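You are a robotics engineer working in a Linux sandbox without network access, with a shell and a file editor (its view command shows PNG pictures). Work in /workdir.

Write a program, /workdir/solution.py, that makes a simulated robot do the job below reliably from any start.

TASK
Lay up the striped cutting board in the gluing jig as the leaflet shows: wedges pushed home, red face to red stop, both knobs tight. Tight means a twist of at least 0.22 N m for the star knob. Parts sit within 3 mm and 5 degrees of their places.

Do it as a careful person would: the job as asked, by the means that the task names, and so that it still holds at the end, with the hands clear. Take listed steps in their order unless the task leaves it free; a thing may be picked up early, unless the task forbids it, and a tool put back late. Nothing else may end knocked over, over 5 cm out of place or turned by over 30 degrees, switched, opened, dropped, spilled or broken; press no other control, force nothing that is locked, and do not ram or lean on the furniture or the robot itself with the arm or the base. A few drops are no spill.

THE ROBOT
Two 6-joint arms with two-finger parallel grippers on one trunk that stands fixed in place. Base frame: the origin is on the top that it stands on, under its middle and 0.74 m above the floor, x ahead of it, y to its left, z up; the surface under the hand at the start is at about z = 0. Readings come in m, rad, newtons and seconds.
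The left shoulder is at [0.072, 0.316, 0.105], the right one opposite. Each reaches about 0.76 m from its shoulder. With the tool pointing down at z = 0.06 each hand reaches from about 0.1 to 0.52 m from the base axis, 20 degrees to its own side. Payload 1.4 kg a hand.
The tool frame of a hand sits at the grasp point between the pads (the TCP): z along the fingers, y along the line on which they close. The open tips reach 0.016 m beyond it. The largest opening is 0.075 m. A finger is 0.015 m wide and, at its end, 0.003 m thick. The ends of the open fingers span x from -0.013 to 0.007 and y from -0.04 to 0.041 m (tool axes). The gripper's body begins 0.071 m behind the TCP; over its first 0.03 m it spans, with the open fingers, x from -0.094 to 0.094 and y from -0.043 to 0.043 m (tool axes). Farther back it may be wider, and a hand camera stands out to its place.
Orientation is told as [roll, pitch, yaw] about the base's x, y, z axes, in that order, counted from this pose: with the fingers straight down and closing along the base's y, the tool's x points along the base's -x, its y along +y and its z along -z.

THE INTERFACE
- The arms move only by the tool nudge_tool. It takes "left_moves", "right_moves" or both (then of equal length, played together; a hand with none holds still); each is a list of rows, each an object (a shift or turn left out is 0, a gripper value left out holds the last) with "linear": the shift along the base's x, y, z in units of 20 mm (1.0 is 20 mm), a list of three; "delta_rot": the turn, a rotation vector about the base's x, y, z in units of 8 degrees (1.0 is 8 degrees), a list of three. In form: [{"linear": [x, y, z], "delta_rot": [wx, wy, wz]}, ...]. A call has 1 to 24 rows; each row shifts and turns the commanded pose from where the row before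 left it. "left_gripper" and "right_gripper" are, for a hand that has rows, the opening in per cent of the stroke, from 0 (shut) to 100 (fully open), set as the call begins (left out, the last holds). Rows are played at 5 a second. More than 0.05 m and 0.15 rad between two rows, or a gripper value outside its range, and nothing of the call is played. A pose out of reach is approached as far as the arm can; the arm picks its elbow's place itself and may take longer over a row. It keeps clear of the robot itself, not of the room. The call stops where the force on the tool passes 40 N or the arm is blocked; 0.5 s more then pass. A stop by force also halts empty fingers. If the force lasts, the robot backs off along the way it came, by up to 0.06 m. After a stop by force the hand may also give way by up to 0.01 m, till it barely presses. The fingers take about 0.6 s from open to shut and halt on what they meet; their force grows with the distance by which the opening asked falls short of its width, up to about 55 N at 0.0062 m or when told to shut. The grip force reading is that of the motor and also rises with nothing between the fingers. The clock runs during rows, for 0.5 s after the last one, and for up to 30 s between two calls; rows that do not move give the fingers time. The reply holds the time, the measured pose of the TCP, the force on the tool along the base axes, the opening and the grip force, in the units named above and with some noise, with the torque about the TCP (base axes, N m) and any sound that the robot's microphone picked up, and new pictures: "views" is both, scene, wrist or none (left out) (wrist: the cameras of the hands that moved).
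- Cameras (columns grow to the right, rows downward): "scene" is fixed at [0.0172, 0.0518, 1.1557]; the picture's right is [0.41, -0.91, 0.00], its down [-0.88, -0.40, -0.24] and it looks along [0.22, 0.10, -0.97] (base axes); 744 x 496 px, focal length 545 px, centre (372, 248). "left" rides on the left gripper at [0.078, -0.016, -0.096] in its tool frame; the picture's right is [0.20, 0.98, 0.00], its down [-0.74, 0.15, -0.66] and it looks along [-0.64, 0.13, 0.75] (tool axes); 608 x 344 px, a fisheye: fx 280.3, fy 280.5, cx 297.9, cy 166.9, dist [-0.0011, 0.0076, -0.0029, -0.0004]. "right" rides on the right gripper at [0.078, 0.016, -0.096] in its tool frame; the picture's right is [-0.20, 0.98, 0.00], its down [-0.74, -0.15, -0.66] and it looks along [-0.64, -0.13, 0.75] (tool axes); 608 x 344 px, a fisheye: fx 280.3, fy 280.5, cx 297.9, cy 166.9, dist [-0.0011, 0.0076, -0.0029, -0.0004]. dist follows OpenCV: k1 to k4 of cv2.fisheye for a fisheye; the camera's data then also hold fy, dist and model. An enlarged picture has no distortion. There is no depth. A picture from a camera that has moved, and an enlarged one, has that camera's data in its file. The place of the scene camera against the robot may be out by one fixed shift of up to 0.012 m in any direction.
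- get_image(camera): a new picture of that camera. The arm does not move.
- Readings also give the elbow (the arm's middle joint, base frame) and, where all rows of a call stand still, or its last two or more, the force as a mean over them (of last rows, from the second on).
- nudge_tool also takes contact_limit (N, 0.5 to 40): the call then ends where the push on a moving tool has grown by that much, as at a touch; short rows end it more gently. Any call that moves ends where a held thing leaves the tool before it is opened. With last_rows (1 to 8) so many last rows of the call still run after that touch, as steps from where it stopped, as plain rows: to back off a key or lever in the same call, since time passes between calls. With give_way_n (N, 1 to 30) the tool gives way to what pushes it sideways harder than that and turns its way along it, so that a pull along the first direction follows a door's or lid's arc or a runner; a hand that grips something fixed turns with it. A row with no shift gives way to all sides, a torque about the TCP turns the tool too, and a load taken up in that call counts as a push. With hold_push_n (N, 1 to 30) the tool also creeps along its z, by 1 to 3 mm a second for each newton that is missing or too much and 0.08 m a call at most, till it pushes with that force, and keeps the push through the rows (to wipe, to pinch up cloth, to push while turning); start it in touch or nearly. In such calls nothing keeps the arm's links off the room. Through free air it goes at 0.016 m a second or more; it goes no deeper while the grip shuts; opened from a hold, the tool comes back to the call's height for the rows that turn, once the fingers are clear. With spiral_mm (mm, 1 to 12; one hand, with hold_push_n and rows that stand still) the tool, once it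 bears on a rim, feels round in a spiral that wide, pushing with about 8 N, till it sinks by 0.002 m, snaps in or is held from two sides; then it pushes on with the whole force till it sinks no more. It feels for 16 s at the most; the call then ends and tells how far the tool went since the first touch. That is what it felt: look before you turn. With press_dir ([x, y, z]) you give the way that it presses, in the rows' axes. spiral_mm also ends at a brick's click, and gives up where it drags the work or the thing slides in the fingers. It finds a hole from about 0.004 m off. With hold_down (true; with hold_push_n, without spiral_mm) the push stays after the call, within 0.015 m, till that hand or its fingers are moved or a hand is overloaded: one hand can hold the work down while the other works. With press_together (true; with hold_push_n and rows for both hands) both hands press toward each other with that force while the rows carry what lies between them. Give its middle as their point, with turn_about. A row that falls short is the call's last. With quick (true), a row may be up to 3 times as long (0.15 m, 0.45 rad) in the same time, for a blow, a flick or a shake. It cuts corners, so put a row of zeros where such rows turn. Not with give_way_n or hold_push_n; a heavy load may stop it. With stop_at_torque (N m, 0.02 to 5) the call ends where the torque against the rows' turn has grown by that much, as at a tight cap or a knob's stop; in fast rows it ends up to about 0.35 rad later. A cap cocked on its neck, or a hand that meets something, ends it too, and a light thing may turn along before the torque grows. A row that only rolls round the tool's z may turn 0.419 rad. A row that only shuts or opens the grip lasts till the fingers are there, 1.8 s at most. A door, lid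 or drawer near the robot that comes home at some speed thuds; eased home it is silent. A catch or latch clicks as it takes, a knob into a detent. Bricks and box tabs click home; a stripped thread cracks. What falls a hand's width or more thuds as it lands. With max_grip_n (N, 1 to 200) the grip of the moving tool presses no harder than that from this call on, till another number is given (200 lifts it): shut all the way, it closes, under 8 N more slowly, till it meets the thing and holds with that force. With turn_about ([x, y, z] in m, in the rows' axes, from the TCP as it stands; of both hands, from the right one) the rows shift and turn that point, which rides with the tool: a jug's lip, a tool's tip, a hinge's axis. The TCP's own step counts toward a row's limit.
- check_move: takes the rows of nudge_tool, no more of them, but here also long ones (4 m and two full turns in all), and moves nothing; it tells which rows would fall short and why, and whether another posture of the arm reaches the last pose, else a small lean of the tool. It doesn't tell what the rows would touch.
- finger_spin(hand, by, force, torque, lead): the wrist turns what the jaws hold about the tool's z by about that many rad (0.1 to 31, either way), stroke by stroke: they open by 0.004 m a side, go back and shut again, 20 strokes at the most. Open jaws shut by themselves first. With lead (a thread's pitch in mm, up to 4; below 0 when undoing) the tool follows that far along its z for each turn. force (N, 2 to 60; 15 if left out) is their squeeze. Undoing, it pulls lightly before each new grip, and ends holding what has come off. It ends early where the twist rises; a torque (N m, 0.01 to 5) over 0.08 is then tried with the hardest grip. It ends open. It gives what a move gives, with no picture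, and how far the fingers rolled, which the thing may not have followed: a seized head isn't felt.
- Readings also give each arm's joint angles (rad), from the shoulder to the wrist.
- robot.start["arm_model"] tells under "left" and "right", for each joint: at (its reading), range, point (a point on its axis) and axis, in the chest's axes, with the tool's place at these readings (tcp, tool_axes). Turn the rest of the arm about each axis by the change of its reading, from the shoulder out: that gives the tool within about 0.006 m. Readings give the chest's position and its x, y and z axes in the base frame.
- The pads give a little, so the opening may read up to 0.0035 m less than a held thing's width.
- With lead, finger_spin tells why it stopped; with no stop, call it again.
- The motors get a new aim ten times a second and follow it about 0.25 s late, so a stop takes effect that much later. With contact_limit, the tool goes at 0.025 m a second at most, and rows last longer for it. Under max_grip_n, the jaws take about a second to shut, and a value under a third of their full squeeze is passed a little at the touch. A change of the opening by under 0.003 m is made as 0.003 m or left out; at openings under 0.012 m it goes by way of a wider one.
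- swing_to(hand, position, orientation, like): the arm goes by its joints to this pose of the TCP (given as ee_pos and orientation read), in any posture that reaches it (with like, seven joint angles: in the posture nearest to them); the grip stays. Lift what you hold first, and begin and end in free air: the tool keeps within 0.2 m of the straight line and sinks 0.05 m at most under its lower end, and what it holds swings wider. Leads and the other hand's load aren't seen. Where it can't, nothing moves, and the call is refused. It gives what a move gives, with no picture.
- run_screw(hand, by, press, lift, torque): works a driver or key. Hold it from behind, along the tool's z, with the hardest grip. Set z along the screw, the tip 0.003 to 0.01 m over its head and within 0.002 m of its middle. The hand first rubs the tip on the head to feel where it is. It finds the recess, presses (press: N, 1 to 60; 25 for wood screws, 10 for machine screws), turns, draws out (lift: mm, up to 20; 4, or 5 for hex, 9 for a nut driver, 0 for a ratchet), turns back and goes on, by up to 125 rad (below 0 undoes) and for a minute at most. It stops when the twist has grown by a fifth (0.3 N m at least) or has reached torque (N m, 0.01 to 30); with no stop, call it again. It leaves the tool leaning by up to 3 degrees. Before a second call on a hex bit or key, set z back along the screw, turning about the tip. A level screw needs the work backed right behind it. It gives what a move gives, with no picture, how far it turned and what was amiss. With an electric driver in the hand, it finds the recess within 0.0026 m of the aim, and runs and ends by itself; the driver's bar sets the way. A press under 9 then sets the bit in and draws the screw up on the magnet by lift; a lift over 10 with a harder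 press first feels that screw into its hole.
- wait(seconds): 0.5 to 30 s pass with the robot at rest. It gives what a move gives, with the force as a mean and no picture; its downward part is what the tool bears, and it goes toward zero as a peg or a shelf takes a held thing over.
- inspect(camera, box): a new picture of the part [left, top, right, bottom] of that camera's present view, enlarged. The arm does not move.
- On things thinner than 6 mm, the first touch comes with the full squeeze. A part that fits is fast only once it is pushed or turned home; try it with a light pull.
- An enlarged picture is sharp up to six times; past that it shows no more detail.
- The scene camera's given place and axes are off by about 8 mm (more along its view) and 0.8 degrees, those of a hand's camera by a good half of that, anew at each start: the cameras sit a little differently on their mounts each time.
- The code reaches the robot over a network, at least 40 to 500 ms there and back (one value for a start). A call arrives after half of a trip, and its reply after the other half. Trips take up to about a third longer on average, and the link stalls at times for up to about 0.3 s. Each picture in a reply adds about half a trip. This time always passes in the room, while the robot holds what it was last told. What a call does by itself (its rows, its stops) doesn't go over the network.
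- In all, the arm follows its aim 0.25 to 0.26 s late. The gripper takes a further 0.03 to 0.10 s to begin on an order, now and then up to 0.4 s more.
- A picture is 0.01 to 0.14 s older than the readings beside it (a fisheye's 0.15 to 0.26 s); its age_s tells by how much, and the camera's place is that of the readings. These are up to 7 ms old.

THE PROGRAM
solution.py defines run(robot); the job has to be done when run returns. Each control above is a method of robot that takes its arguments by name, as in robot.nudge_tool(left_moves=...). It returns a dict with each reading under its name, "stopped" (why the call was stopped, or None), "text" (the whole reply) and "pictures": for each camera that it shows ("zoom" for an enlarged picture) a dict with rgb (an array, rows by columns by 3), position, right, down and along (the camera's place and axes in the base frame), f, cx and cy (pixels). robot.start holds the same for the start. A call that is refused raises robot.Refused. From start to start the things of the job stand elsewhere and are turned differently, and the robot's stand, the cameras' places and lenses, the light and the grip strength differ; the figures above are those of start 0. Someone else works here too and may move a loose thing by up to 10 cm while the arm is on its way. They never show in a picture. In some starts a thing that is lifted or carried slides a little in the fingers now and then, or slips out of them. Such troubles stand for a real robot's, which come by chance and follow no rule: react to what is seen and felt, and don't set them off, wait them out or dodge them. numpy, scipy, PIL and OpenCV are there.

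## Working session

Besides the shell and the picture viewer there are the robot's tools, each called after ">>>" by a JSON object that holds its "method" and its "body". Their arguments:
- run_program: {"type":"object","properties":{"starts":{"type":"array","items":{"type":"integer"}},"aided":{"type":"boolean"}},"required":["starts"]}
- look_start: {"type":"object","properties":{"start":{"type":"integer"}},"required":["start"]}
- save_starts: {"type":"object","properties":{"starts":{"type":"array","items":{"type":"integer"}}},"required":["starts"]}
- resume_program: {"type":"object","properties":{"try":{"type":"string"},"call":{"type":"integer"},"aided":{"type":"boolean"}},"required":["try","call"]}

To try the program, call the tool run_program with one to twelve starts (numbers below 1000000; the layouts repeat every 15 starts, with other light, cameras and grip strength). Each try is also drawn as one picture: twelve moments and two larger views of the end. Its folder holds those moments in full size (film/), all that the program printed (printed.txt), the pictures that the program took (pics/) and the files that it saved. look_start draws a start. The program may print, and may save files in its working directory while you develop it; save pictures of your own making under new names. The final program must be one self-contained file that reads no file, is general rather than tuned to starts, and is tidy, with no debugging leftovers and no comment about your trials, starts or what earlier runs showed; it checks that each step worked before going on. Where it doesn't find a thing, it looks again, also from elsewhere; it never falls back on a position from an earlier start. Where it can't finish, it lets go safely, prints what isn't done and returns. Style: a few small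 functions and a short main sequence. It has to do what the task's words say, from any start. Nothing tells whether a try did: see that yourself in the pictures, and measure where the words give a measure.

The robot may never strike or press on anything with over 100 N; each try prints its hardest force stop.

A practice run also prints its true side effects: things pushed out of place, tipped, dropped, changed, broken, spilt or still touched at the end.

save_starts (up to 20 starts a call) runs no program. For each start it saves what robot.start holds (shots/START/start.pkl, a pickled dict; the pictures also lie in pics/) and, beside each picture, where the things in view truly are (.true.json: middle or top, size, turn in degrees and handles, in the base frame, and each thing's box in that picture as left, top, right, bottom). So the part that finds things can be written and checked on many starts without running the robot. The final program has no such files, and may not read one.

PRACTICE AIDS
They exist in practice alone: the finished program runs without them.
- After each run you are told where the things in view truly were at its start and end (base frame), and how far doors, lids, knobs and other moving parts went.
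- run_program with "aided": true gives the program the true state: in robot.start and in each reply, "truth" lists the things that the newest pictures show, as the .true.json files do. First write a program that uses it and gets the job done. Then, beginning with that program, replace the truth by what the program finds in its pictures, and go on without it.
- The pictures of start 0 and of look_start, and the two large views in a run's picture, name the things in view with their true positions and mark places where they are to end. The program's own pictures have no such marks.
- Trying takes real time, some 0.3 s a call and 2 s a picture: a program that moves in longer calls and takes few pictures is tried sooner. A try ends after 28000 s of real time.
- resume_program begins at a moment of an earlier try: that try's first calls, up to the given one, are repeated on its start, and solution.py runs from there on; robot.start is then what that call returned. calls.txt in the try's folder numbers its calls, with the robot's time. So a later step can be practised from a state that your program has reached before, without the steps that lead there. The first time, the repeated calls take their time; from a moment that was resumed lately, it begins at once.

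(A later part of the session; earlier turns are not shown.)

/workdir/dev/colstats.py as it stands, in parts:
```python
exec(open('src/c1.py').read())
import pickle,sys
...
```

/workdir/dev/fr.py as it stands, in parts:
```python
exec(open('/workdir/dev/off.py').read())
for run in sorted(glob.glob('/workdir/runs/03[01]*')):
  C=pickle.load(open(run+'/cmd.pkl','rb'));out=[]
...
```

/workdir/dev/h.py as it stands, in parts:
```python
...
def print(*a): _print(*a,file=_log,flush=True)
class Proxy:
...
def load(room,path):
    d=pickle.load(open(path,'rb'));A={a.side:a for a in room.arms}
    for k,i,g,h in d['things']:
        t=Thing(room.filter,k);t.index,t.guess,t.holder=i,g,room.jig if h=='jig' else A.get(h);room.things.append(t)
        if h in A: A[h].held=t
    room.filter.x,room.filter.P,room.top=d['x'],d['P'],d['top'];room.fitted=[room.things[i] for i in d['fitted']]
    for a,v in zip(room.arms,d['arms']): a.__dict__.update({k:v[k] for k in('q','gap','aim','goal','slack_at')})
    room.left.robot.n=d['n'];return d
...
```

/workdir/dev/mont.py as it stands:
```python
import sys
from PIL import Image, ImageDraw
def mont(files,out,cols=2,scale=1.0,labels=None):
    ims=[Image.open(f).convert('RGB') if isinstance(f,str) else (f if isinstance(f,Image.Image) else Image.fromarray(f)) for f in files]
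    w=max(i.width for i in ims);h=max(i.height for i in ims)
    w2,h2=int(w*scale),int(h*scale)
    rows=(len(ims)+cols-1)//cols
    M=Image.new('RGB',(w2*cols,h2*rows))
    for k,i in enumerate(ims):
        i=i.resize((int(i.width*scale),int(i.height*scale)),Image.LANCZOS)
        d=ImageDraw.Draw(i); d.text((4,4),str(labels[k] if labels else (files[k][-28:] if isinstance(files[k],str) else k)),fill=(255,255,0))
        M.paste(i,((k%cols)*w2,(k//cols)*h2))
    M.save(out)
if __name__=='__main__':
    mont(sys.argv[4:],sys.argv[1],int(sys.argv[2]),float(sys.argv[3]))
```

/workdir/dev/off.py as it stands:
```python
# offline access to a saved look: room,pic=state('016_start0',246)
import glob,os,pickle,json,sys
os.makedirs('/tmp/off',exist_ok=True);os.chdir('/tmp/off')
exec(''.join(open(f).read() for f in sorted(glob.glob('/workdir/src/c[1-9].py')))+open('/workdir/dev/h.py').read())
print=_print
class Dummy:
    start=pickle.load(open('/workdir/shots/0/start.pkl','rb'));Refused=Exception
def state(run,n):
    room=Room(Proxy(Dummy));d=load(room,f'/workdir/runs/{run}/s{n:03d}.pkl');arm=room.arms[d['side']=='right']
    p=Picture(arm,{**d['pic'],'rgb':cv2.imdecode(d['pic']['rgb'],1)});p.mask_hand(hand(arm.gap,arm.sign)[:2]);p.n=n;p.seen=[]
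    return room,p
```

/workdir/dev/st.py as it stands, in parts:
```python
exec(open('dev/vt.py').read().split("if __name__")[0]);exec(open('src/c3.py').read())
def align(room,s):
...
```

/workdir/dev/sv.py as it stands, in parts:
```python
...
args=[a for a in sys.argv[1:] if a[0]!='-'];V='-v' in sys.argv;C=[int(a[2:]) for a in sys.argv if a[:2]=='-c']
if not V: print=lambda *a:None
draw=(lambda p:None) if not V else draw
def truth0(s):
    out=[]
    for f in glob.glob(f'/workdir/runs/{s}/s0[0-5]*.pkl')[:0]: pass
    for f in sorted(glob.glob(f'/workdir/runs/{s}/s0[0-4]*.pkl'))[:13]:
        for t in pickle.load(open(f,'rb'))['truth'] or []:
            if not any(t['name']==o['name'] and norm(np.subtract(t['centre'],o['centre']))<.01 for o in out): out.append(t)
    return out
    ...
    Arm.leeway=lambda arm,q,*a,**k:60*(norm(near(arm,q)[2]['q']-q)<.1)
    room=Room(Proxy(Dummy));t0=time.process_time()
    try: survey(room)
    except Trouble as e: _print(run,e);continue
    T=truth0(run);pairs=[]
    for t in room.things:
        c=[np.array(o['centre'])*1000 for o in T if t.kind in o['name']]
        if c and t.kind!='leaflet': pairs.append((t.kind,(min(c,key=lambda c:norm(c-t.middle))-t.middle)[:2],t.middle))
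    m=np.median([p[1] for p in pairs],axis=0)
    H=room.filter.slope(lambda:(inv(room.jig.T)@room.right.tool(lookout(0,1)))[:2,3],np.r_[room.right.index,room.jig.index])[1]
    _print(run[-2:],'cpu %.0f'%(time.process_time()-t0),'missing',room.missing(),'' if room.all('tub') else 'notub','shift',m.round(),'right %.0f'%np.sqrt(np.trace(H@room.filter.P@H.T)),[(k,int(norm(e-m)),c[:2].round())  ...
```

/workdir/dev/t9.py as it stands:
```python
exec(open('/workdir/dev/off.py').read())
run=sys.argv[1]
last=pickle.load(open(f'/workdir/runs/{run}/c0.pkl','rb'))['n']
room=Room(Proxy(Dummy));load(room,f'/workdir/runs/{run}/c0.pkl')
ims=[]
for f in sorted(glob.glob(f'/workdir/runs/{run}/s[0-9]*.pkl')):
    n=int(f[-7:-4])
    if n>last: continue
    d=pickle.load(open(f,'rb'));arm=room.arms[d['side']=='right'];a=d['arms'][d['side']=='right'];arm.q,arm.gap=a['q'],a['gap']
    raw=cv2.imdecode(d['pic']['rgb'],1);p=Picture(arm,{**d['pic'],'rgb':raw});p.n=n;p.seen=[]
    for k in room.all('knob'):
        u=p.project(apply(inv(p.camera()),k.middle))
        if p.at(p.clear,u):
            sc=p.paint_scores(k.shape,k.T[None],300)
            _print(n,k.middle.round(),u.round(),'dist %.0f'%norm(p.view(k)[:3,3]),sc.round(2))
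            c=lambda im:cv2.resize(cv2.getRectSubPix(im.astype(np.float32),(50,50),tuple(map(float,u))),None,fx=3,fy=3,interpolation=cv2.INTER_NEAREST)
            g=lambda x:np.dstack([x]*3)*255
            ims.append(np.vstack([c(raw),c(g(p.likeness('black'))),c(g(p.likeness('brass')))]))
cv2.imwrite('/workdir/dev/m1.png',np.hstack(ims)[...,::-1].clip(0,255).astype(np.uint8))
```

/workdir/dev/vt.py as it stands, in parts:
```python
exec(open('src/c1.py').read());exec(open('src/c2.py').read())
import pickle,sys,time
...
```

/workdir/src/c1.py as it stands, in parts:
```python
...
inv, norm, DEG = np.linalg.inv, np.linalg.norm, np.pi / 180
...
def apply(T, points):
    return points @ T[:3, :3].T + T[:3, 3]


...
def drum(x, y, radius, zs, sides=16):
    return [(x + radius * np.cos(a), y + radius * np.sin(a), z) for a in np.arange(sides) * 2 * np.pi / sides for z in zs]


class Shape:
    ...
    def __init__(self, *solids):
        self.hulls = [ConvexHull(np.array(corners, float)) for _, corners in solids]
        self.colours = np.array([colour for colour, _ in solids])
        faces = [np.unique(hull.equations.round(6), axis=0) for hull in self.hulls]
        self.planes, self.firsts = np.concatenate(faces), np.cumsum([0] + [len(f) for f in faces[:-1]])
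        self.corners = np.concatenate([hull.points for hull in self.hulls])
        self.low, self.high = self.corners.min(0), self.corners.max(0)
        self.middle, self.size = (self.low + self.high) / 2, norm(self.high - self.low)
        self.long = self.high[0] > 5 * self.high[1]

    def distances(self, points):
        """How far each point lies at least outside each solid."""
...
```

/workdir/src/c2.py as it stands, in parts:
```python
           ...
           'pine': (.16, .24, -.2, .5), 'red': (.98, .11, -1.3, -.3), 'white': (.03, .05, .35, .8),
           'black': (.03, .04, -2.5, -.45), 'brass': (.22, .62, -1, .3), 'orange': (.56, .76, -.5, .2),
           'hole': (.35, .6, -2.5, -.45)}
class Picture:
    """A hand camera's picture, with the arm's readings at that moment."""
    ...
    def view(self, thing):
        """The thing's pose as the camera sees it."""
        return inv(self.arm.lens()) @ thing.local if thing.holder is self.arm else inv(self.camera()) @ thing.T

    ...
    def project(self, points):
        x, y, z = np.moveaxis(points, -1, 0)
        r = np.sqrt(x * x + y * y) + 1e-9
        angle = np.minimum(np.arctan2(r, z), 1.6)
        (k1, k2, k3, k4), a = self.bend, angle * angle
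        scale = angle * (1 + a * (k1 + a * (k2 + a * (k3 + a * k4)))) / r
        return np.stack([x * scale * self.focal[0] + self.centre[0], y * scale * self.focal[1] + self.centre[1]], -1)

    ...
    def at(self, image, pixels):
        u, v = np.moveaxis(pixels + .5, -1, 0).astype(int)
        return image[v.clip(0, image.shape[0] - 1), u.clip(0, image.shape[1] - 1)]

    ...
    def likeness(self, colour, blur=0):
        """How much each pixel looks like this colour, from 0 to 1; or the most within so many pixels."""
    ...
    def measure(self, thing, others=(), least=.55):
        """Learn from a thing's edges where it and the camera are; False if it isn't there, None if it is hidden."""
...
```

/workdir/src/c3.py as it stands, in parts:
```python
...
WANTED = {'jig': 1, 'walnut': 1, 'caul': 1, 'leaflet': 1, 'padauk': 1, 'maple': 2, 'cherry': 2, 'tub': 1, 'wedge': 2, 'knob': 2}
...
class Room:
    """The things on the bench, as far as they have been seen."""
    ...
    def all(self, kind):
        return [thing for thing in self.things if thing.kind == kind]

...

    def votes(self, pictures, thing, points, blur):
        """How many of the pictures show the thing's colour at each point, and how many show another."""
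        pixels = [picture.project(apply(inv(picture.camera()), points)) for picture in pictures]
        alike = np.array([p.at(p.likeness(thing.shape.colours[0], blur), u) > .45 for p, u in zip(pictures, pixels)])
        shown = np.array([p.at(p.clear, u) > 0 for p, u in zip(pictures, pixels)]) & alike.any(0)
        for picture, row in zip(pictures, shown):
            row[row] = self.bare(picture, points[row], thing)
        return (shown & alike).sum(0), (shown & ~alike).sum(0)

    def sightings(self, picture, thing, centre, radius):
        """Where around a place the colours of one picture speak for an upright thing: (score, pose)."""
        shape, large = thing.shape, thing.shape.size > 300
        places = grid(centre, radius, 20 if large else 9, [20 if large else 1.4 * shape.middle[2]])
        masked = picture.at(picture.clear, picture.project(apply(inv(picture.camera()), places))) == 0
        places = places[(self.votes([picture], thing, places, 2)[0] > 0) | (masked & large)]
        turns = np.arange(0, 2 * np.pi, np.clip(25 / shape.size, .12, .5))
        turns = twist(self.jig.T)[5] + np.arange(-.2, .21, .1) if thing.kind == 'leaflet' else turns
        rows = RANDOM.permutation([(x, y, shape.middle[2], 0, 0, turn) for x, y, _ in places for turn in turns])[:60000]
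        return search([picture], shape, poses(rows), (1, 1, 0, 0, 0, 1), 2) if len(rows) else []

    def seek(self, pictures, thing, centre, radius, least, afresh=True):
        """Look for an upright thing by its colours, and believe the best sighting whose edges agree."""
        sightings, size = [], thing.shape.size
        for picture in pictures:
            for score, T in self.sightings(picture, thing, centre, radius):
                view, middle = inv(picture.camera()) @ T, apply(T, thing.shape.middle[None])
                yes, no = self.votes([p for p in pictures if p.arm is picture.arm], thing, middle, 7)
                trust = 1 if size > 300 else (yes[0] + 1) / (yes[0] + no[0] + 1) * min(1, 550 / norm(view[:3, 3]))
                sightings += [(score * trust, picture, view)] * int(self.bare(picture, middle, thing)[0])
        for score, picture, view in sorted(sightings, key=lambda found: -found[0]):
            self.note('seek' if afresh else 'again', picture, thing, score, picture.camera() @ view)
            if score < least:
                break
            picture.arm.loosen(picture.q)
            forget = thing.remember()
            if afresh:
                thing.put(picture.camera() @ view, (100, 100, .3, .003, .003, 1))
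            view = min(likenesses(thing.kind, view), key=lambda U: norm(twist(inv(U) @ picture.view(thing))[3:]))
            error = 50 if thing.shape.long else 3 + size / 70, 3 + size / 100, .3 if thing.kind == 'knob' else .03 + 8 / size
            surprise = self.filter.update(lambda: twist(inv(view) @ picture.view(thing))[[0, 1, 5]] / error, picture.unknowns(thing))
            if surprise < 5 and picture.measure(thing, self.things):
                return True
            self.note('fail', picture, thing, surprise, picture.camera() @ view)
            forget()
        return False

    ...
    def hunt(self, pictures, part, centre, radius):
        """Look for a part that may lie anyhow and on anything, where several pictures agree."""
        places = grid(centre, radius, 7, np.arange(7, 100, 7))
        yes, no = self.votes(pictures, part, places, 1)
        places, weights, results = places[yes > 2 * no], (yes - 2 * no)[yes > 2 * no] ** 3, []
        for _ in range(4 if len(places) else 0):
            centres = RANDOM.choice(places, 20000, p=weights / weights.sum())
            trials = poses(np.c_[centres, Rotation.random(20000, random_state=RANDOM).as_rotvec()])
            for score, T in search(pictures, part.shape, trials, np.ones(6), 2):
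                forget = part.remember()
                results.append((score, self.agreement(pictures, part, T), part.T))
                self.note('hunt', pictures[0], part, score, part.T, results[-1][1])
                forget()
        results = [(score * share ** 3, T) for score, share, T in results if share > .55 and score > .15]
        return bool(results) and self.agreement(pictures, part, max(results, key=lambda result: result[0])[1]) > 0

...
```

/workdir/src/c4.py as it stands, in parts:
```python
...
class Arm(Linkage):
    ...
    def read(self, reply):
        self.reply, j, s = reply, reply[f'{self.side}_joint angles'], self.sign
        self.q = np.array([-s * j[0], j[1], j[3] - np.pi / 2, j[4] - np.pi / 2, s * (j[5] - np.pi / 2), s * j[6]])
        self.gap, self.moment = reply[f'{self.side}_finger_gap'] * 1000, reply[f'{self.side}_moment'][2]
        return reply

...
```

```bash
cd /workdir && ls dev/*.png | head -40; grep -n -i -B3 -A8 "left the\|leaves\|slipped\|no longer" runs/030_start21/log.txt | cut -c1-220 | head -50
```

```text
dev/m1.png
dev/m2.png
dev/m3.png
339-  #92 199.8 nudge {'left_moves': 7} [0.2072, -0.0536, 0.0365] F [0.1, 0.4, 2.4] gap 0.046 
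340-    miss [-1.74 -1.25  3.1 ] [-0.53  0.08  0.05] dq [-0.17 -0.49 -0.05  0.04 -0.27  0.22]
341-  #93 201.7 nudge {'left_moves': 5, 'left_gripper': 0.0} [0.2071, -0.0536, 0.0361] F [-0.8, 2.2, 3.0] gap 0.0172 
342:  #94 203.7 nudge {'left_moves': 11} [0.2072, -0.0513, 0.0764] F [0.6, -1.0, -1.0] gap 0.0 stopped in row 6 (left hand): the held thing left the tool; the commanded pose is now the measured one
343:     TEXT ['stopped in row 6 (left hand): the held thing left the tool; the commanded pose is now the measured one']
344:Trying again: the left arm stopped: stopped in row 6 (left hand): the held thing left the tool; the commanded pose is now the measured one
345-  #95 204.4 swing {'hand': 'left'} [0.2076, -0.0514, 0.0757] F [-0.9, 0.8, 0.8] gap 0.0 
346-  #96 206.2 nudge {'left_moves': 5, 'left_gripper': 13.33} [0.2076, -0.0513, 0.0757] F [0.5, 1.4, -0.9] gap 0.0101 
347-  #97 208.6 nudge {'left_moves': 9} [0.2086, -0.0508, 0.1397] F [-3.2, 6.6, -3.6] gap 0.0101 
348-    miss [ 0.63 -0.76  3.7 ] [-0.43 -0.16 -0.06] dq [ 0.05 -0.05 -0.87  0.42 -0.   -0.1 ]
349-> pick  maple 
350-> approach  maple 
351-  #98 210.6 nudge {'left_moves': 5, 'left_gripper': 100.0} [0.2087, -0.0515, 0.1395] F [-1.6, 0.5, 0.1] gap 0.0748 
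352-  #99 211.3 swing {'hand': 'left'} [0.2088, -0.0514, 0.1397] F [0.1, 0.4, -0.8] gap 0.0748 
--
383-< pick cpu 1.6 
384-> hover left  
385-  #110 229.5 swing {'hand': 'left'} [0.2102, -0.0538, 0.1107] F [-0.5, -0.2, -2.1] gap 0.0172 
386:  #111 232.1 nudge {'left_moves': 14} [0.3499, 0.0823, 0.1267] F [0.3, 0.5, 1.0] gap 0.0 stopped in row 7 (left hand): the held thing left the tool; the commanded pose is now the measured one
387:     TEXT ['stopped in row 7 (left hand): the held thing left the tool; the commanded pose is now the measured one']
388:Trying again: the left arm stopped: stopped in row 7 (left hand): the held thing left the tool; the commanded pose is now the measured one
389-  #112 232.9 swing {'hand': 'left'} [0.35, 0.0823, 0.1266] F [-1.1, 0.2, 1.0] gap 0.0 
390-  #113 234.7 nudge {'left_moves': 5, 'left_gripper': 13.33} [0.35, 0.0824, 0.1266] F [-0.4, 1.2, 0.0] gap 0.0101 
391-  #114 237.0 nudge {'left_moves': 9} [0.3507, 0.0821, 0.1835] F [0.0, -0.2, -2.0] gap 0.0101 
392-    miss [ 0.13 -0.25 -3.93] [0.58 0.66 0.04] dq [-0.01  0.72 -0.03  0.2  -0.02  0.04]
393-> pick  maple 
394-> approach  maple 
395-  #115 239.7 nudge {'left_moves': 5, 'left_gripper': 100.0} [0.3505, 0.0819, 0.184] F [1.0, -0.6, -1.0] gap 0.0748 
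396-  #116 240.4 swing {'hand': 'left'} [0.3507, 0.082, 0.1833] F [-1.1, 0.5, -0.2] gap 0.0748 
```

```bash
cd /workdir && ls runs/002_start0/pics runs/003_start0/pics runs/004_start*/pics 2>/dev/null | head -60; ls pics | head
```

```text
runs/002_start0/pics:
000_left.json
000_left.png
000_right.json
000_right.png
000_scene.json
000_scene.png
001_zoom.json
001_zoom.png
002_zoom.json
002_zoom.png
003_zoom.json
003_zoom.png
004_zoom.json
004_zoom.png
005_zoom.json
005_zoom.png
006_zoom.json
006_zoom.png
007_zoom.json
007_zoom.png

runs/003_start0/pics:
000_left.json
000_left.png
000_right.json
000_right.png
000_scene.json
000_scene.png
003_left.json
003_left.png
005_left.json
005_left.png
006_left.json
006_left.png
007_left.json
007_left.png
009_left.json
009_left.png
010_zoom.json
010_zoom.png
011_zoom.json
011_zoom.png
012_left.json
012_left.png
014_left.json
014_left.png
015_left.json
015_left.png
019_left.json
019_left.png
020_left.json
020_left.png
023_left.json
023_left.png

runs/004_start14/pics:
000_left.json
000_left.png
000_right.json
```

```bash
cd /workdir && python3 dev/mont.py dev/m1.png 2 0.8 runs/003_start0/pics/010_zoom.png runs/003_start0/pics/011_zoom.png
```

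```text
(no output)
```

View /workdir/dev/m1.png

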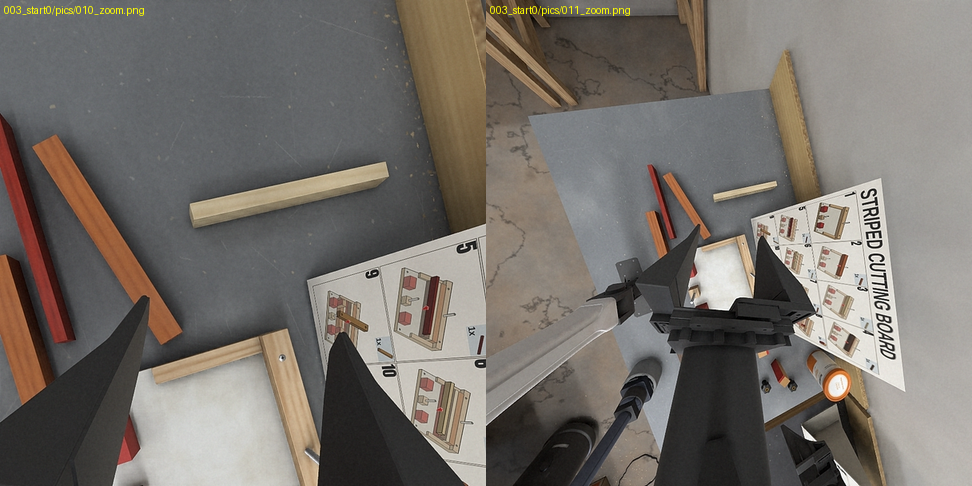

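```bash
cd /workdir && ls runs/00[2-6]*/pics/*zoom.png | tr '\n' ' '; python3 dev/mont.py dev/m1.png 6 0.35 runs/002_start0/pics/*zoom.png runs/004_start14/pics/*zoom.png
```

```text
runs/002_start0/pics/001_zoom.png runs/002_start0/pics/002_zoom.png runs/002_start0/pics/003_zoom.png runs/002_start0/pics/004_zoom.png runs/002_start0/pics/005_zoom.png runs/002_start0/pics/006_zoom.png runs/002_start0/pics/007_zoom.png runs/003_start0/pics/010_zoom.png runs/003_start0/pics/011_zoom.png runs/004_start14/pics/003_zoom.png runs/004_start14/pics/004_zoom.png runs/004_start14/pics/005_zoom.png runs/004_start14/pics/006_zoom.png runs/004_start14/pics/007_zoom.png runs/004_start14/pics/008_zoom.png runs/004_start4/pics/003_zoom.png runs/004_start4/pics/004_zoom.png runs/004_start4/pics/005_zoom.png runs/004_start4/pics/006_zoom.png runs/004_start4/pics/007_zoom.png runs/004_start4/pics/008_zoom.png runs/004_start8/pics/003_zoom.png runs/004_start8/pics/004_zoom.png runs/004_start8/pics/005_zoom.png runs/004_start8/pics/006_zoom.png runs/004_start8/pics/007_zoom.png runs/004_start8/pics/008_zoom.png runs/005_start14/pics/045_zoom.png runs/005_start14/pics/052_zoom.png runs/005_start14/pics/054_zoom.png runs/005_start14/pics/057_zoom.png runs/005_start14/pics/060_zoom.png runs/005_start14/pics/062_zoom.png runs/005_start4/pics/044_zoom.png runs/005_start4/pics/051_zoom.png runs/005_start4/pics/053_zoom.png runs/005_start4/pics/056_zoom.png runs/005_start4/pics/058_zoom.png runs/005_start4/pics/061_zoom.png runs/005_start8/pics/043_zoom.png runs/005_start8/pics/049_zoom.png runs/005_start8/pics/052_zoom.png runs/005_start8/pics/054_zoom.png runs/005_start8/pics/057_zoom.png runs/005_start8/pics/059_zoom.png 
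```

View /workdir/dev/m1.png

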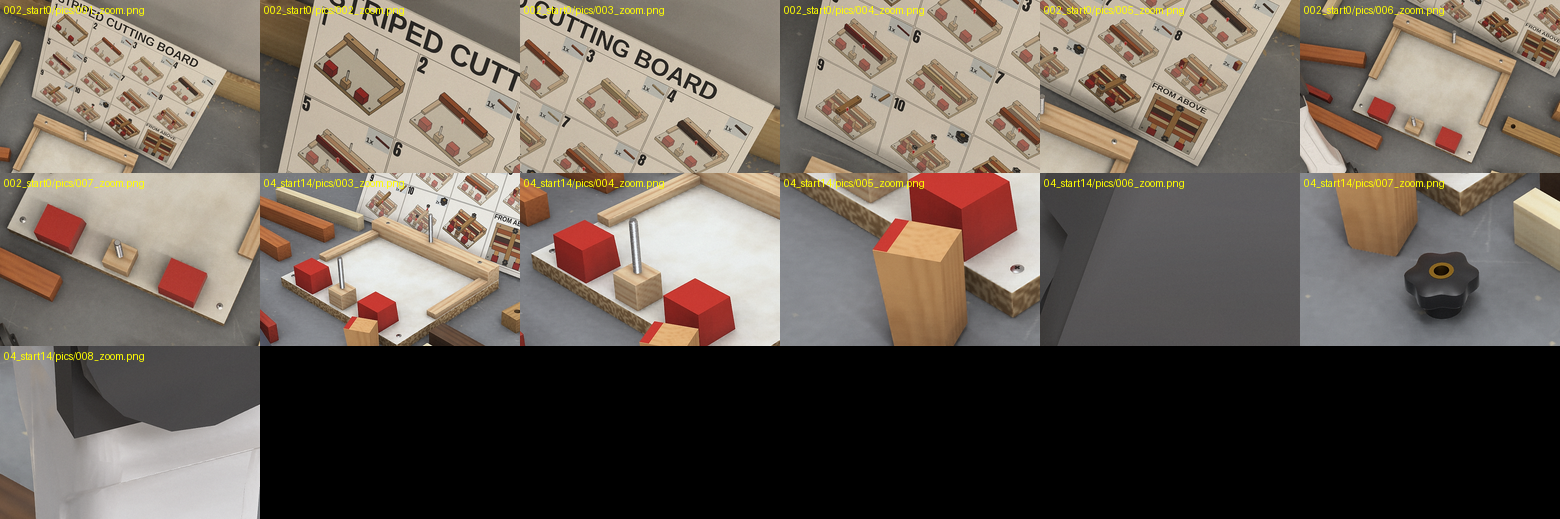

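```bash
cd /workdir && cat > dev/t10.py <<'E'
exec(open('/workdir/dev/off.py').read())
ims=[]
for run in sorted(glob.glob('/workdir/runs/03[01]*')):
    best=(1e9,)
    ys,vs=np.meshgrid(np.linspace(10,-215,300),np.linspace(.30,0,110));P=np.stack([-96+142*vs,ys,266*vs],-1).reshape(-1,3)
    for f in sorted(glob.glob(run+'/s[0-9]*.pkl'))[12:60]:
        room,p=state(run.split('/')[-1],int(f[-7:-4]))
        if not room.all('leaflet'): continue
        V=p.view(room.all('leaflet')[0]);u=p.project(apply(V,P))
        c=(p.at(p.clear,u)==0).mean()*3000+norm(apply(V,P.mean(0)))
        if c<best[0]: best=(c,cv2.remap(p.rgb,u.reshape(110,300,2).astype(np.float32),None,cv2.INTER_CUBIC))
    im=cv2.resize(best[1],None,fx=1.3,fy=1.3).clip(0,255).astype(np.uint8);cv2.putText(im,run[-2:],(3,15),0,.5,(0,255,0));ims.append(im)
ims+=[ims[0]*0]*(16-len(ims))
cv2.imwrite('/workdir/dev/m1.png',np.vstack([np.hstack(ims[i:i+4]) for i in range(0,16,4)])[...,::-1])
E
OMP_NUM_THREADS=1 python3 dev/t10.py
```

```text
(no output)
```

View /workdir/dev/m1.png

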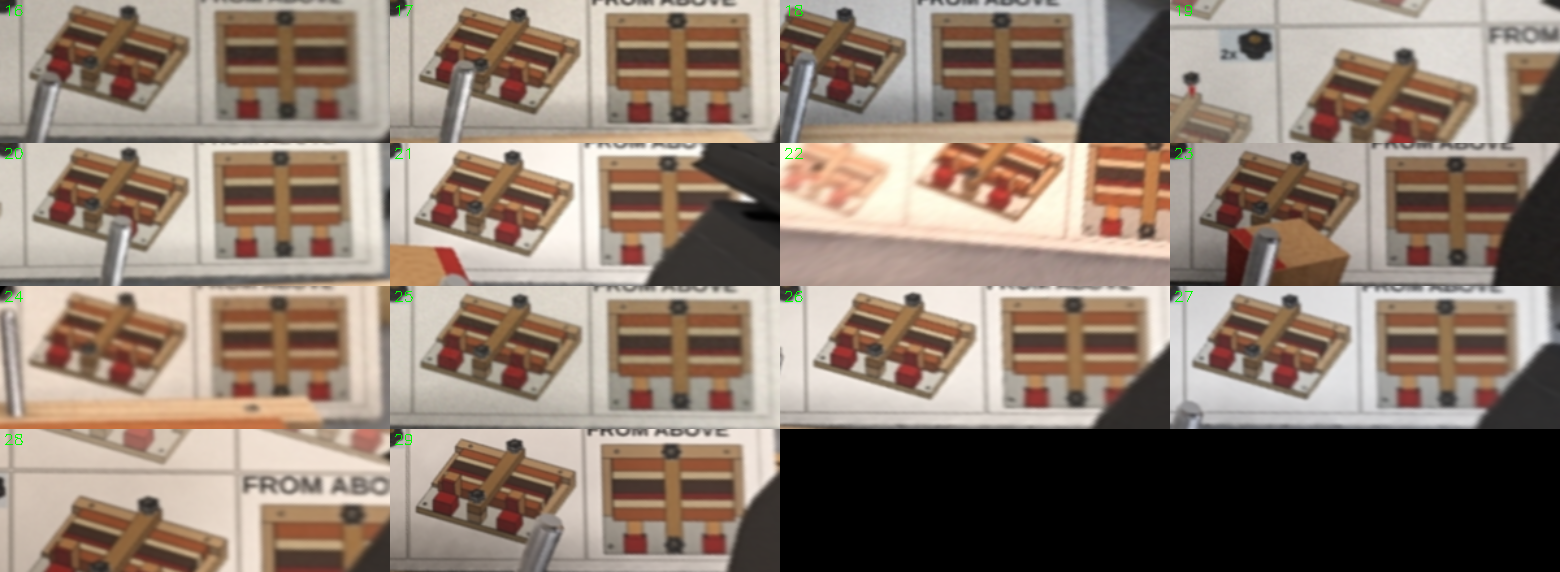

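```bash
cd /workdir && mkdir -p dev/old/src_c && cp src/*.py dev/old/src_c/ && python3 - <<'E'
import re
def sub(path, a, b, n=1):
    s=open(path).read(); assert s.count(a)>=1,(path,a); open(path,'w').write(s.replace(a,b) if n==0 else s.replace(a,b,n))
c3='src/c3.py'
sub(c3,'''    def votes(self, pictures, thing, points, blur):
        """How many of the pictures show the thing's colour at each point, and how many show another."""''','''    def votes(self, pictures, thing, colour, points, blur):
        """How many of the pictures show this colour of a thing at each point, and how many show another."""''')
sub(c3,"p.likeness(thing.shape.colours[0], blur)","p.likeness(colour, blur)")
sub(c3,"self.votes([picture], thing, places, 2)","self.votes([picture], thing, shape.mark, places, 3)")
sub(c3,'''if p.arm is picture.arm], thing, middle, 7)
                trust = 1 if size > 300 else (yes[0] + 1) / (yes[0] + no[0] + 1) * min(1, 550 / norm(view[:3, 3]))''','''if p.arm is picture.arm], thing, thing.shape.mark, middle, 9)
                trust = 1 if size > 300 else (yes[0] + .4 + .6 * yes.any()) / (yes[0] + no[0] + 1) * min(1, 550 / norm(view[:3, 3]))''')
sub(c3,"self.votes(pictures, part, places, 1)","self.votes(pictures, part, part.shape.colours[0], places, 1)")
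sub('src/c1.py',"        self.long = self.high[0] > 5 * self.high[1]\n","        self.long = self.high[0] > 5 * self.high[1]\n        self.mark = 'brass' if 'brass' in self.colours else self.colours[0]\n")
sub('src/c2.py',"'black': (.03, .04, -2.5, -.45)","'black': (.03, .04, -2.5, -.38)")
E
sed -i "s/if c and t.kind!='leaflet': pairs/if t.kind=='leaflet': LF=twist(inv(room.jig.T)@t.T)[[0,1,5]]*[1,1,57.3]\n        if c and t.kind!='leaflet': pairs/; s/'shift',m.round()/'leaf',LF.round(),'shift',m.round()/" dev/sv.py
(OMP_NUM_THREADS=1 python3 dev/sv.py 030_start1{6,7,8,9} 030_start2{0,1} 031_start22 & OMP_NUM_THREADS=1 python3 dev/sv.py 031_start2{3,4,5,6,7,8,9}; wait) 2>&1 | sort
```

```text
16 cpu 24 missing []  leaf [176. -23.  -1.] shift [1. 2.] right 1 []
17 cpu 24 missing []  leaf [168.  -6.  -2.] shift [4. 4.] right 1 []
18 cpu 22 missing []  leaf [156.   6.  -2.] shift [4. 6.] right 1 []
19 cpu 22 missing []  leaf [170. -48.  -4.] shift [3. 0.] right 1 []
20 cpu 21 missing []  leaf [178.  20.  -2.] shift [-9.  2.] right 1 []
21 cpu 23 missing []  leaf [189.  42.  -0.] shift [ 7. -1.] right 1 []
22 cpu 19 missing []  leaf [184.  38.   0.] shift [5. 2.] right 2 []
23 cpu 25 missing []  leaf [186.   2.   0.] shift [14. -2.] right 1 []
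24 cpu 24 missing []  leaf [187.   6.  -1.] shift [5. 2.] right 1 []
25 cpu 23 missing []  leaf [254.  33.  -1.] shift [-16.  -2.] right 1 []
26 cpu 22 missing []  leaf [172. -40.   6.] shift [-1.  1.] right 1 []
27 cpu 21 missing []  leaf [192. -43.  -1.] shift [-8.  0.] right 2 []
28 cpu 22 missing []  leaf [168.  -0.  -2.] shift [3. 2.] right 1 []
29 cpu 23 missing []  leaf [156.  43.   4.] shift [ 4. -2.] right 1 []
```

```bash
cd /workdir && python3 - <<'E'
import pickle,glob,numpy as np
for run in sorted(glob.glob('runs/03[01]*')):
    o={}
    for f in sorted(glob.glob(f'{run}/s0[0-4]*.pkl'))[:13]:
        for t in pickle.load(open(f,'rb'))['truth'] or []: o.setdefault(t['name'],t)
    if run.endswith('16'): print({k:(v.get('centre'),v.get('size')) for k,v in o.items()})
    j=[v for k,v in o.items() if 'jig' in k][0];l=[v for k,v in o.items() if 'leaf' in k or 'sheet' in k or 'instr' in k]
    a=np.radians(j['yaw']);R=np.array([[np.cos(a),np.sin(a)],[-np.sin(a),np.cos(a)]])
    print(run[-2:],j['yaw'],[((R@(np.array(x['centre'])-j['centre'])[:2]*1000).round(),x['yaw']-j['yaw']) for x in l])
E
```

```text
{'cherry strip': ([0.291, 0.518, 0.015], [0.24, 0.028, 0.03]), 'maple strip': ([0.117, 0.046, 0.015], [0.24, 0.018, 0.03]), 'walnut strip': ([0.292, -0.204, 0.015], [0.24, 0.03, 0.03]), 'padauk strip': ([0.574, 0.534, 0.015], [0.24, 0.014, 0.03]), 'wedge': ([0.231, -0.157, 0.033], [0.03, 0.038, 0.065]), 'oak caul': ([0.39, -0.152, 0.013], [0.032, 0.238, 0.025]), 'star knob': ([0.191, -0.095, 0.012], [0.038, 0.038, 0.024]), 'lid': ([0.637, -0.31, 0.088], [0.118, 0.118, 0.01]), 'hand cleaner tub': ([0.637, -0.31, 0.045], [0.11, 0.11, 0.089]), 'leaflet': ([0.61, 0.154, 0.133], [0.42, 0.193, 0.265])}Traceback (most recent call last):
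  File "<stdin>", line 7, in <module>
IndexError: list index out of range
```

```bash
cd /workdir && sed -i "s/if t.kind=='leaflet': LF=.*/if t.kind=='leaflet': LF=(c[0]-t.middle)[:2] if c else np.zeros(2)/; s/'leaf',LF.round()/'leaf',(LF-m).round()/" dev/sv.py
(OMP_NUM_THREADS=1 python3 dev/sv.py -c1 030_start1{6,7,8,9} 030_start2{0,1} 031_start22 & OMP_NUM_THREADS=1 python3 dev/sv.py -c1 031_start2{3,4,5,6,7,8,9}; wait) 2>&1 | sort
```

```text
16 cpu 24 missing []  leaf [ 0. -1.] shift [1. 2.] right 1 []
17 cpu 24 missing []  leaf [-1. -1.] shift [4. 4.] right 1 []
18 cpu 23 missing []  leaf [-5.  4.] shift [3. 6.] right 1 []
19 cpu 22 missing ['knob']  leaf [-2. -1.] shift [2. 1.] right 1 []
20 cpu 25 missing []  leaf [-1.  0.] shift [-9.  3.] right 1 []
21 cpu 24 missing []  leaf [-0. -3.] shift [ 7. -1.] right 1 []
22 cpu 19 missing []  leaf [-0.  0.] shift [5. 2.] right 2 []
23 cpu 25 missing []  leaf [ 1. -4.] shift [14. -2.] right 1 []
24 cpu 24 missing []  leaf [-2. -1.] shift [4. 2.] right 1 []
25 cpu 24 missing []  leaf [-1.  0.] shift [-16.  -2.] right 1 []
26 cpu 23 missing []  leaf [  7. -73.] shift [-0.  1.] right 1 []
27 cpu 21 missing ['knob']  leaf [-1. -3.] shift [-8. -0.] right 2 []
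28 cpu 22 missing []  leaf [-6. -1.] shift [3. 2.] right 1 []
29 cpu 23 missing []  leaf [ 2. -3.] shift [ 4. -2.] right 1 []
```

```bash
cd /workdir && (OMP_NUM_THREADS=1 python3 dev/sv.py -v -c1 030_start19 > /tmp/a19.txt & OMP_NUM_THREADS=1 python3 dev/sv.py -v -c1 031_start27 > /tmp/a27.txt; wait; OMP_NUM_THREADS=1 python3 dev/sv.py -v -c1 031_start26 | grep leaflet | cut -c1-150); grep -h knob /tmp/a19.txt /tmp/a27.txt | cut -c1-150;  OMP_NUM_THREADS=1 python3 dev/t9.py 030_start19
```

```text
     seek #18 leaflet 0.52 [611.47 234.39 133.  ] 4 tilt 0
    measure#18 leaflet True share 0.57 moved [ 0.93 -8.1  -2.65  0.06  0.28  1.77]
    measure#5 leaflet False share 0.38 moved [ 0.75  0.32  1.16  0.06 -0.15  0.01]
    measure#8 leaflet True share 0.56 moved [-4.45  1.74 -4.06  0.22  0.63  0.01]
    measure#11 leaflet True share 0.61 moved [ 2.25 -1.03  2.66 -0.09 -0.35  0.06]
    measure#15 leaflet True share 0.64 moved [-0.85 -1.08 -1.38  0.22  0.1  -0.18]
    measure#18 leaflet True share 0.61 moved [ 0.17  0.24 -0.26 -0.08 -0.    0.12]
    measure#21 leaflet False share 0.37 moved [ 0.18  0.31  0.29  0.02 -0.04  0.02]
     seek #34 knob 0.38 [125.17  -3.48  12.  ] -18 tilt 0
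    measure#34 knob True share 0.98 moved [-0.88 -1.81 -0.6  -0.04 -0.13 -9.21]
    measure#6 knob True share 0.87 moved [ 0.1  -0.37 -0.09  0.02 -0.01  0.67]
    measure#9 knob True share 1.00 moved [ 1.12 -0.31 -0.17  0.05 -0.11  0.42]
    measure#12 knob True share 0.86 moved [-0.38  0.27 -0.42  0.05  0.07  0.57]
    measure#28 knob True share 0.94 moved [-1.44 -0.26 -0.06 -0.04  0.08  0.31]
    measure#31 knob True share 1.00 moved [ 1.52 -0.17 -0.88 -0.05 -0.16  0.25]
    measure#34 knob True share 0.98 moved [-0.14  0.71  0.36  0.06 -0.03 -0.14]
    measure#38 knob True share 1.00 moved [-2.2  -1.7   0.18 -0.15  0.15  0.22]
     seek #41 knob 0.31 [ 183.26 -159.59   12.  ] -67 tilt 0
    measure#41 knob True share 1.00 moved [-0.9  -1.54 -0.36  0.01 -0.04 -9.4 ]
    measure#6 knob True share 0.85 moved [-0.75  2.24 -1.39  0.17  0.11  0.05]
    measure#9 knob True share 0.94 moved [ 0.4  -0.38 -0.08 -0.04  0.02 -0.31]
    measure#12 knob True share 1.00 moved [ 0.03 -0.12 -0.8  -0.02  0.09 -0.09]
    measure#28 knob True share 1.00 moved [-0.02 -0.19 -0.34  0.   -0.03  0.06]
    measure#31 knob True share 0.98 moved [ 1.35  0.24 -0.48  0.06 -0.13 -0.02]
    measure#38 knob True share 0.96 moved [-0.84 -1.2  -0.2  -0.1   0.08  0.17]
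    measure#41 knob True share 1.00 moved [-0.14  0.56 -0.2   0.09 -0.01 -0.02]
    measure#44 knob True share 1.00 moved [-1.41  0.21  0.53  0.04  0.14  0.02]
     seek #33 knob 0.50 [112.67   6.64  12.  ] -31 tilt 0
    measure#33 knob True share 0.98 moved [ 1.75 -0.21 -0.77 -0.04 -0.12 19.5 ]
    measure#5 knob True share 0.95 moved [ 1.68 -1.51  0.55 -0.05 -0.01  0.94]
    measure#8 knob True share 1.00 moved [-2.34  0.23 -0.19  0.04  0.17  0.21]
    measure#11 knob True share 0.96 moved [-0.09 -0.37 -0.23 -0.01 -0.02  0.52]
    measure#27 knob True share 0.82 moved [-1.99 -0.38  0.21 -0.06  0.16  0.37]
    measure#30 knob True share 0.92 moved [ 2.31 -0.28 -0.98 -0.04 -0.24  0.24]
    measure#33 knob True share 1.00 moved [-0.3   1.    0.62  0.08  0.01 -0.02]
     seek #33 knob 0.29 [104.33 -59.7   12.  ] 31 tilt 0
    measure#33 knob True share 1.00 moved [ 1.75 -0.05 -0.67 -0.13 -0.07 -1.17]
    measure#5 knob True share 0.93 moved [ 0.42 -2.16  0.49 -0.05 -0.01  0.59]
    measure#8 knob True share 1.00 moved [-1.53  1.86 -0.47  0.15  0.06  0.44]
    measure#11 knob True share 1.00 moved [ 0.15 -0.53 -0.26 -0.04 -0.05  0.08]
    measure#30 knob True share 0.85 moved [ 0.81 -0.93 -0.41 -0.08 -0.05 -0.16]
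    measure#33 knob True share 1.00 moved [-0.19  1.13  0.44  0.07  0.01 -0.06]
6 [123.  -6.  12.] [492. 156.] dist 580 [0.13]
6 [ 182. -160.   12.] [508.  85.] dist 655 [0.15]
9 [123.  -6.  12.] [427. 125.] dist 502 [0.13]
9 [ 182. -160.   12.] [412.  37.] dist 550 [0.12]
12 [123.  -6.  12.] [356. 131.] dist 452 [0.23]
12 [ 182. -160.   12.] [308.  43.] dist 484 [0.22]
28 [123.  -6.  12.] [268. 211.] dist 468 [0.5]
28 [ 182. -160.   12.] [281. 312.] dist 470 [0.22]
31 [123.  -6.  12.] [218. 134.] dist 453 [0.4]
31 [ 182. -160.   12.] [254. 234.] dist 445 [0.21]
34 [123.  -6.  12.] [140. 137.] dist 516 [0.37]
38 [123.  -6.  12.] [321. 335.] dist 504 [0.27]
38 [ 182. -160.   12.] [388. 263.] dist 452 [0.29]
41 [ 182. -160.   12.] [387. 305.] dist 480 [0.4]
44 [ 182. -160.   12.] [397. 332.] dist 509 [0.3]
```

View /workdir/dev/m1.png

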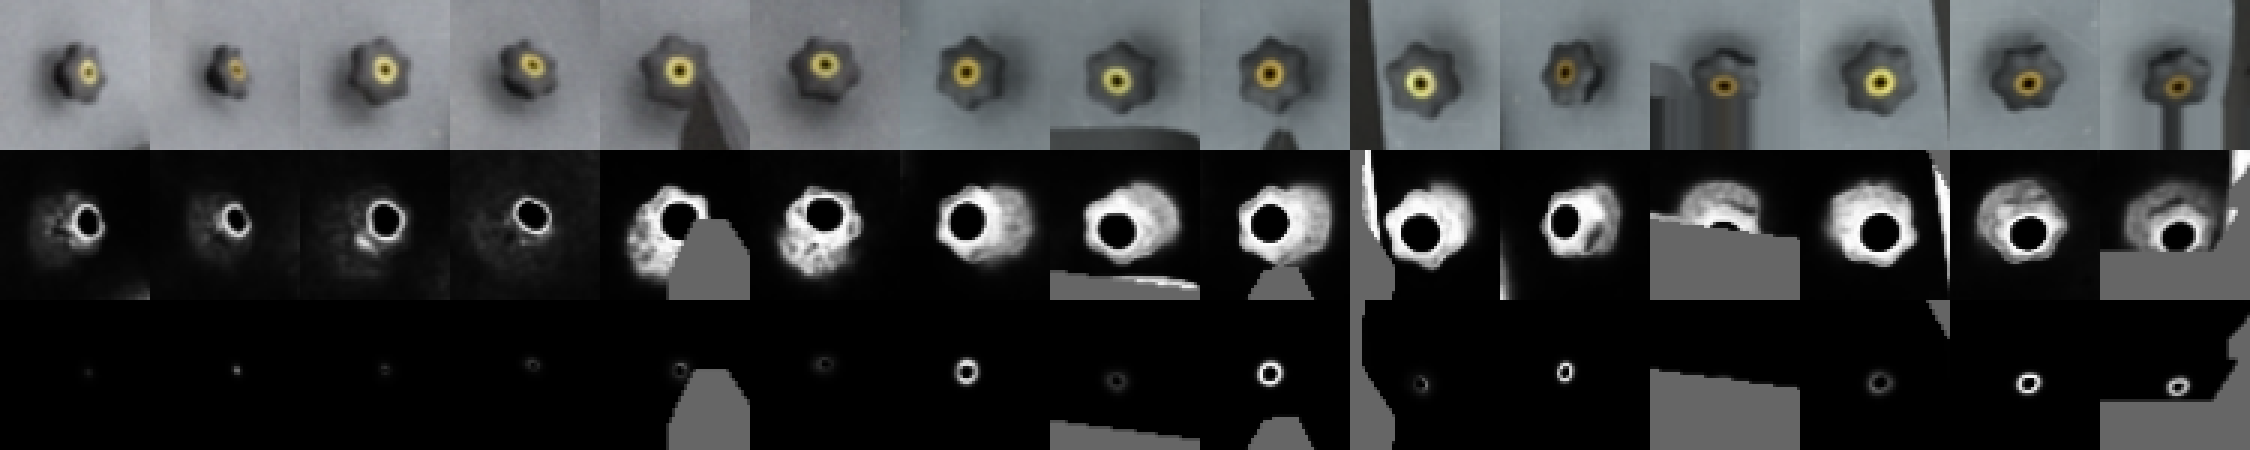

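```bash
cd /workdir && cat > dev/t11.py <<'E'
exec(open('/workdir/dev/off.py').read())
print=lambda *a:0;draw=lambda p:0
B,K=[],[]
for run in sorted(glob.glob('/workdir/runs/03[01]*')):
    last=pickle.load(open(f'{run}/c0.pkl','rb'))['n']
    for f in sorted(glob.glob(f'{run}/s[0-9]*.pkl')):
        n=int(f[-7:-4]);d=pickle.load(open(f,'rb'))
        if n>last and n%3: continue
        room=Room(Proxy(Dummy));load(room,f'{run}/c0.pkl' if n<=last else f);arm=room.arms[d['side']=='right'];a=d['arms'][d['side']=='right'];arm.q,arm.gap=a['q'],a['gap']
        p=Picture(arm,{**d['pic'],'rgb':cv2.imdecode(d['pic']['rgb'],1)});p.n=n;p.seen=[]
        for k in room.all('knob'):
            if k.holder or norm(p.view(k)[:3,3])>600 or not p.measure(k,room.things,.85): continue
            for L,r in ((B,5.5),(K,12)):
                u=p.project(apply(p.view(k),np.array(drum(0,0,r,(24.3,)))))
                if p.at(p.clear,u).all(): L.append(np.r_[np.median(p.at(p.tints,u),axis=0),norm(p.view(k)[:3,3]),int(run[-2:])])
for L in (B,K):
    L=np.array(L);_print(len(L));_print(np.percentile(L,[1,5,25,50,75,95,99],axis=0))
B=np.array(B)
for lo in np.arange(-1,1,.2): m=(B[:,2]>lo)&(B[:,2]<=lo+.2);m.any() and _print(round(lo,1),m.sum(),B[m].mean(0)[:2],B[m].std(0)[:2])
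E
OMP_NUM_THREADS=1 python3 dev/t11.py
```

```text
134
[[  0.02   0.18  -0.77 242.66  16.  ]
 [  0.04   0.27  -0.66 312.15  17.  ]
 [  0.17   0.44  -0.53 450.38  20.  ]
 [  0.19   0.49  -0.43 479.28  23.  ]
 [  0.21   0.53  -0.21 516.48  26.  ]
 [  0.23   0.57   0.23 552.03  29.  ]
 [  0.24   0.64   0.35 572.27  29.  ]]
125
[[ -0.01  -0.04  -1.17 239.95  16.  ]
 [  0.01  -0.02  -1.12 328.49  17.  ]
 [  0.02   0.01  -0.98 450.36  20.  ]
 [  0.04   0.02  -0.87 479.58  23.  ]
 [  0.05   0.04  -0.73 516.23  26.  ]
 [  0.06   0.06  -0.51 556.07  29.  ]
 [  0.08   0.08  -0.35 572.38  29.  ]]
-1.0 1 [0.19 0.45] [0. 0.]
-0.8 14 [0.19 0.45] [0.02 0.06]
-0.6 60 [0.2  0.49] [0.02 0.05]
-0.4 26 [0.2  0.51] [0.02 0.09]
-0.2 13 [0.13 0.46] [0.08 0.12]
-0.0 9 [0.11 0.44] [0.05 0.13]
0.2 10 [0.07 0.36] [0.03 0.13]
0.6 1 [0.02 0.47] [0. 0.]
```

```bash
cd /workdir && sed -i "s/'brass': (.22, .62, -1, .3)/'brass': (.14, .5, -1, .5)/" src/c2.py && (OMP_NUM_THREADS=1 python3 dev/sv.py -c1 030_start1{6,7,8,9} 030_start2{0,1} 031_start22 & OMP_NUM_THREADS=1 python3 dev/sv.py -c1 031_start2{3,4,5,6,7,8,9}; wait;OMP_NUM_THREADS=1 python3 dev/sv.py -c2 030_start1{6,7,8,9} 030_start2{0,1} 031_start22 & OMP_NUM_THREADS=1 python3 dev/sv.py -c2 031_start2{3,4,5,6,7,8,9}; wait) 2>&1 | sort
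```

```text
16 cpu 21 missing []  leaf [ 0. -1.] shift [1. 2.] right 1 []
16 cpu 23 missing []  leaf [-8. -0.] shift [1. 2.] right 1 []
17 cpu 23 missing []  leaf [-1. -1.] shift [4. 4.] right 1 []
17 cpu 23 missing []  leaf [-2. -1.] shift [4. 4.] right 1 []
18 cpu 23 missing []  leaf [ 2. 57.] shift [4. 6.] right 1 []
18 cpu 24 missing []  leaf [-1. -1.] shift [4. 6.] right 1 []
19 cpu 24 missing []  leaf [-2. -2.] shift [2. 1.] right 1 []
19 cpu 24 missing []  leaf [-2. -2.] shift [3. 0.] right 1 []
20 cpu 23 missing []  leaf [-1. -0.] shift [-9.  3.] right 1 []
20 cpu 25 missing []  leaf [-1.  0.] shift [-9.  3.] right 1 []
21 cpu 23 missing []  leaf [-0. -3.] shift [ 7. -1.] right 1 []
21 cpu 24 missing []  leaf [ 0. -3.] shift [ 7. -1.] right 1 []
22 cpu 19 missing []  leaf [0. 1.] shift [5. 2.] right 2 []
22 cpu 21 missing []  leaf [ 0. -1.] shift [6. 2.] right 2 []
23 cpu 22 missing []  leaf [ 1. -4.] shift [14. -2.] right 1 []
23 cpu 24 missing []  leaf [  2. -43.] shift [14. -2.] right 1 []
24 cpu 23 missing []  leaf [ 2. -1.] shift [5. 2.] right 1 []
24 cpu 24 missing []  leaf [-2. -1.] shift [5. 2.] right 1 []
25 cpu 24 missing []  leaf [-0. -2.] shift [-16.  -1.] right 1 []
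25 cpu 25 missing []  leaf [-0. -2.] shift [-16.  -1.] right 1 []
26 cpu 24 missing []  leaf [-2.  1.] shift [-1.  2.] right 1 []
26 cpu 24 missing []  leaf [-2. -0.] shift [-1.  1.] right 1 []
27 cpu 23 missing []  leaf [-1. -4.] shift [-8. -0.] right 2 []
27 cpu 24 missing []  leaf [ 1. -3.] shift [-8.  0.] right 2 []
28 cpu 24 missing []  leaf [-3.  2.] shift [2. 2.] right 1 []
28 cpu 24 missing []  leaf [-6. -1.] shift [3. 3.] right 1 []
29 cpu 23 missing []  leaf [ 2. -4.] shift [ 4. -2.] right 1 []
29 cpu 25 missing []  leaf [-2. -3.] shift [ 4. -2.] right 1 []
```

```bash
cd /workdir && cat > /tmp/lf.py <<'E'
s=open('/workdir/dev/sv.py').read().replace("    room=Room(Proxy(Dummy));t0","    WANTED={'jig':1,'leaflet':1};room=Room(Proxy(Dummy));t0").replace("if not V: print=lambda *a:None","print=lambda *a:_print(*a) if 'leaflet' in a and 'seek' in a else _print('  ',a[0][-3:],*a[2:4],end='') if 'leaflet' in a else 0").replace("T=truth0(run);","_print();_print(run,[np.array(o['centre'])*1000-room.all('leaflet')[0].middle for o in truth0(run) if 'leaf' in o['name']]);continue;")
exec(s)
E
for c in 1 2 3; do OMP_NUM_THREADS=1 python3 /tmp/lf.py -c$c 030_start18 031_start23 031_start26 2>&1 | cut -c1-260; done
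```

```text
Traceback (most recent call last):
  File "/tmp/lf.py", line 2, in <module>
    exec(s)
    ~~~~^^^
  File "<string>", line 30, in <module>
  File "<string>", line 1431, in g
  File "<string>", line 953, in survey
  File "<string>", line 939, in seat_camera
  File "<string>", line 1424, in measure
  File "<string>", line 5, in <lambda>
ValueError: The truth value of an array with more than one element is ambiguous. Use a.any() or a.all()
Traceback (most recent call last):
  File "/tmp/lf.py", line 2, in <module>
    exec(s)
    ~~~~^^^
  File "<string>", line 30, in <module>
  File "<string>", line 1431, in g
  File "<string>", line 953, in survey
  File "<string>", line 939, in seat_camera
  File "<string>", line 1424, in measure
  File "<string>", line 5, in <lambda>
ValueError: The truth value of an array with more than one element is ambiguous. Use a.any() or a.all()
Traceback (most recent call last):
  File "/tmp/lf.py", line 2, in <module>
    exec(s)
    ~~~~^^^
  File "<string>", line 30, in <module>
  File "<string>", line 1431, in g
  File "<string>", line 953, in survey
  File "<string>", line 939, in seat_camera
  File "<string>", line 1424, in measure
  File "<string>", line 5, in <lambda>
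ValueError: The truth value of an array with more than one element is ambiguous. Use a.any() or a.all()
```

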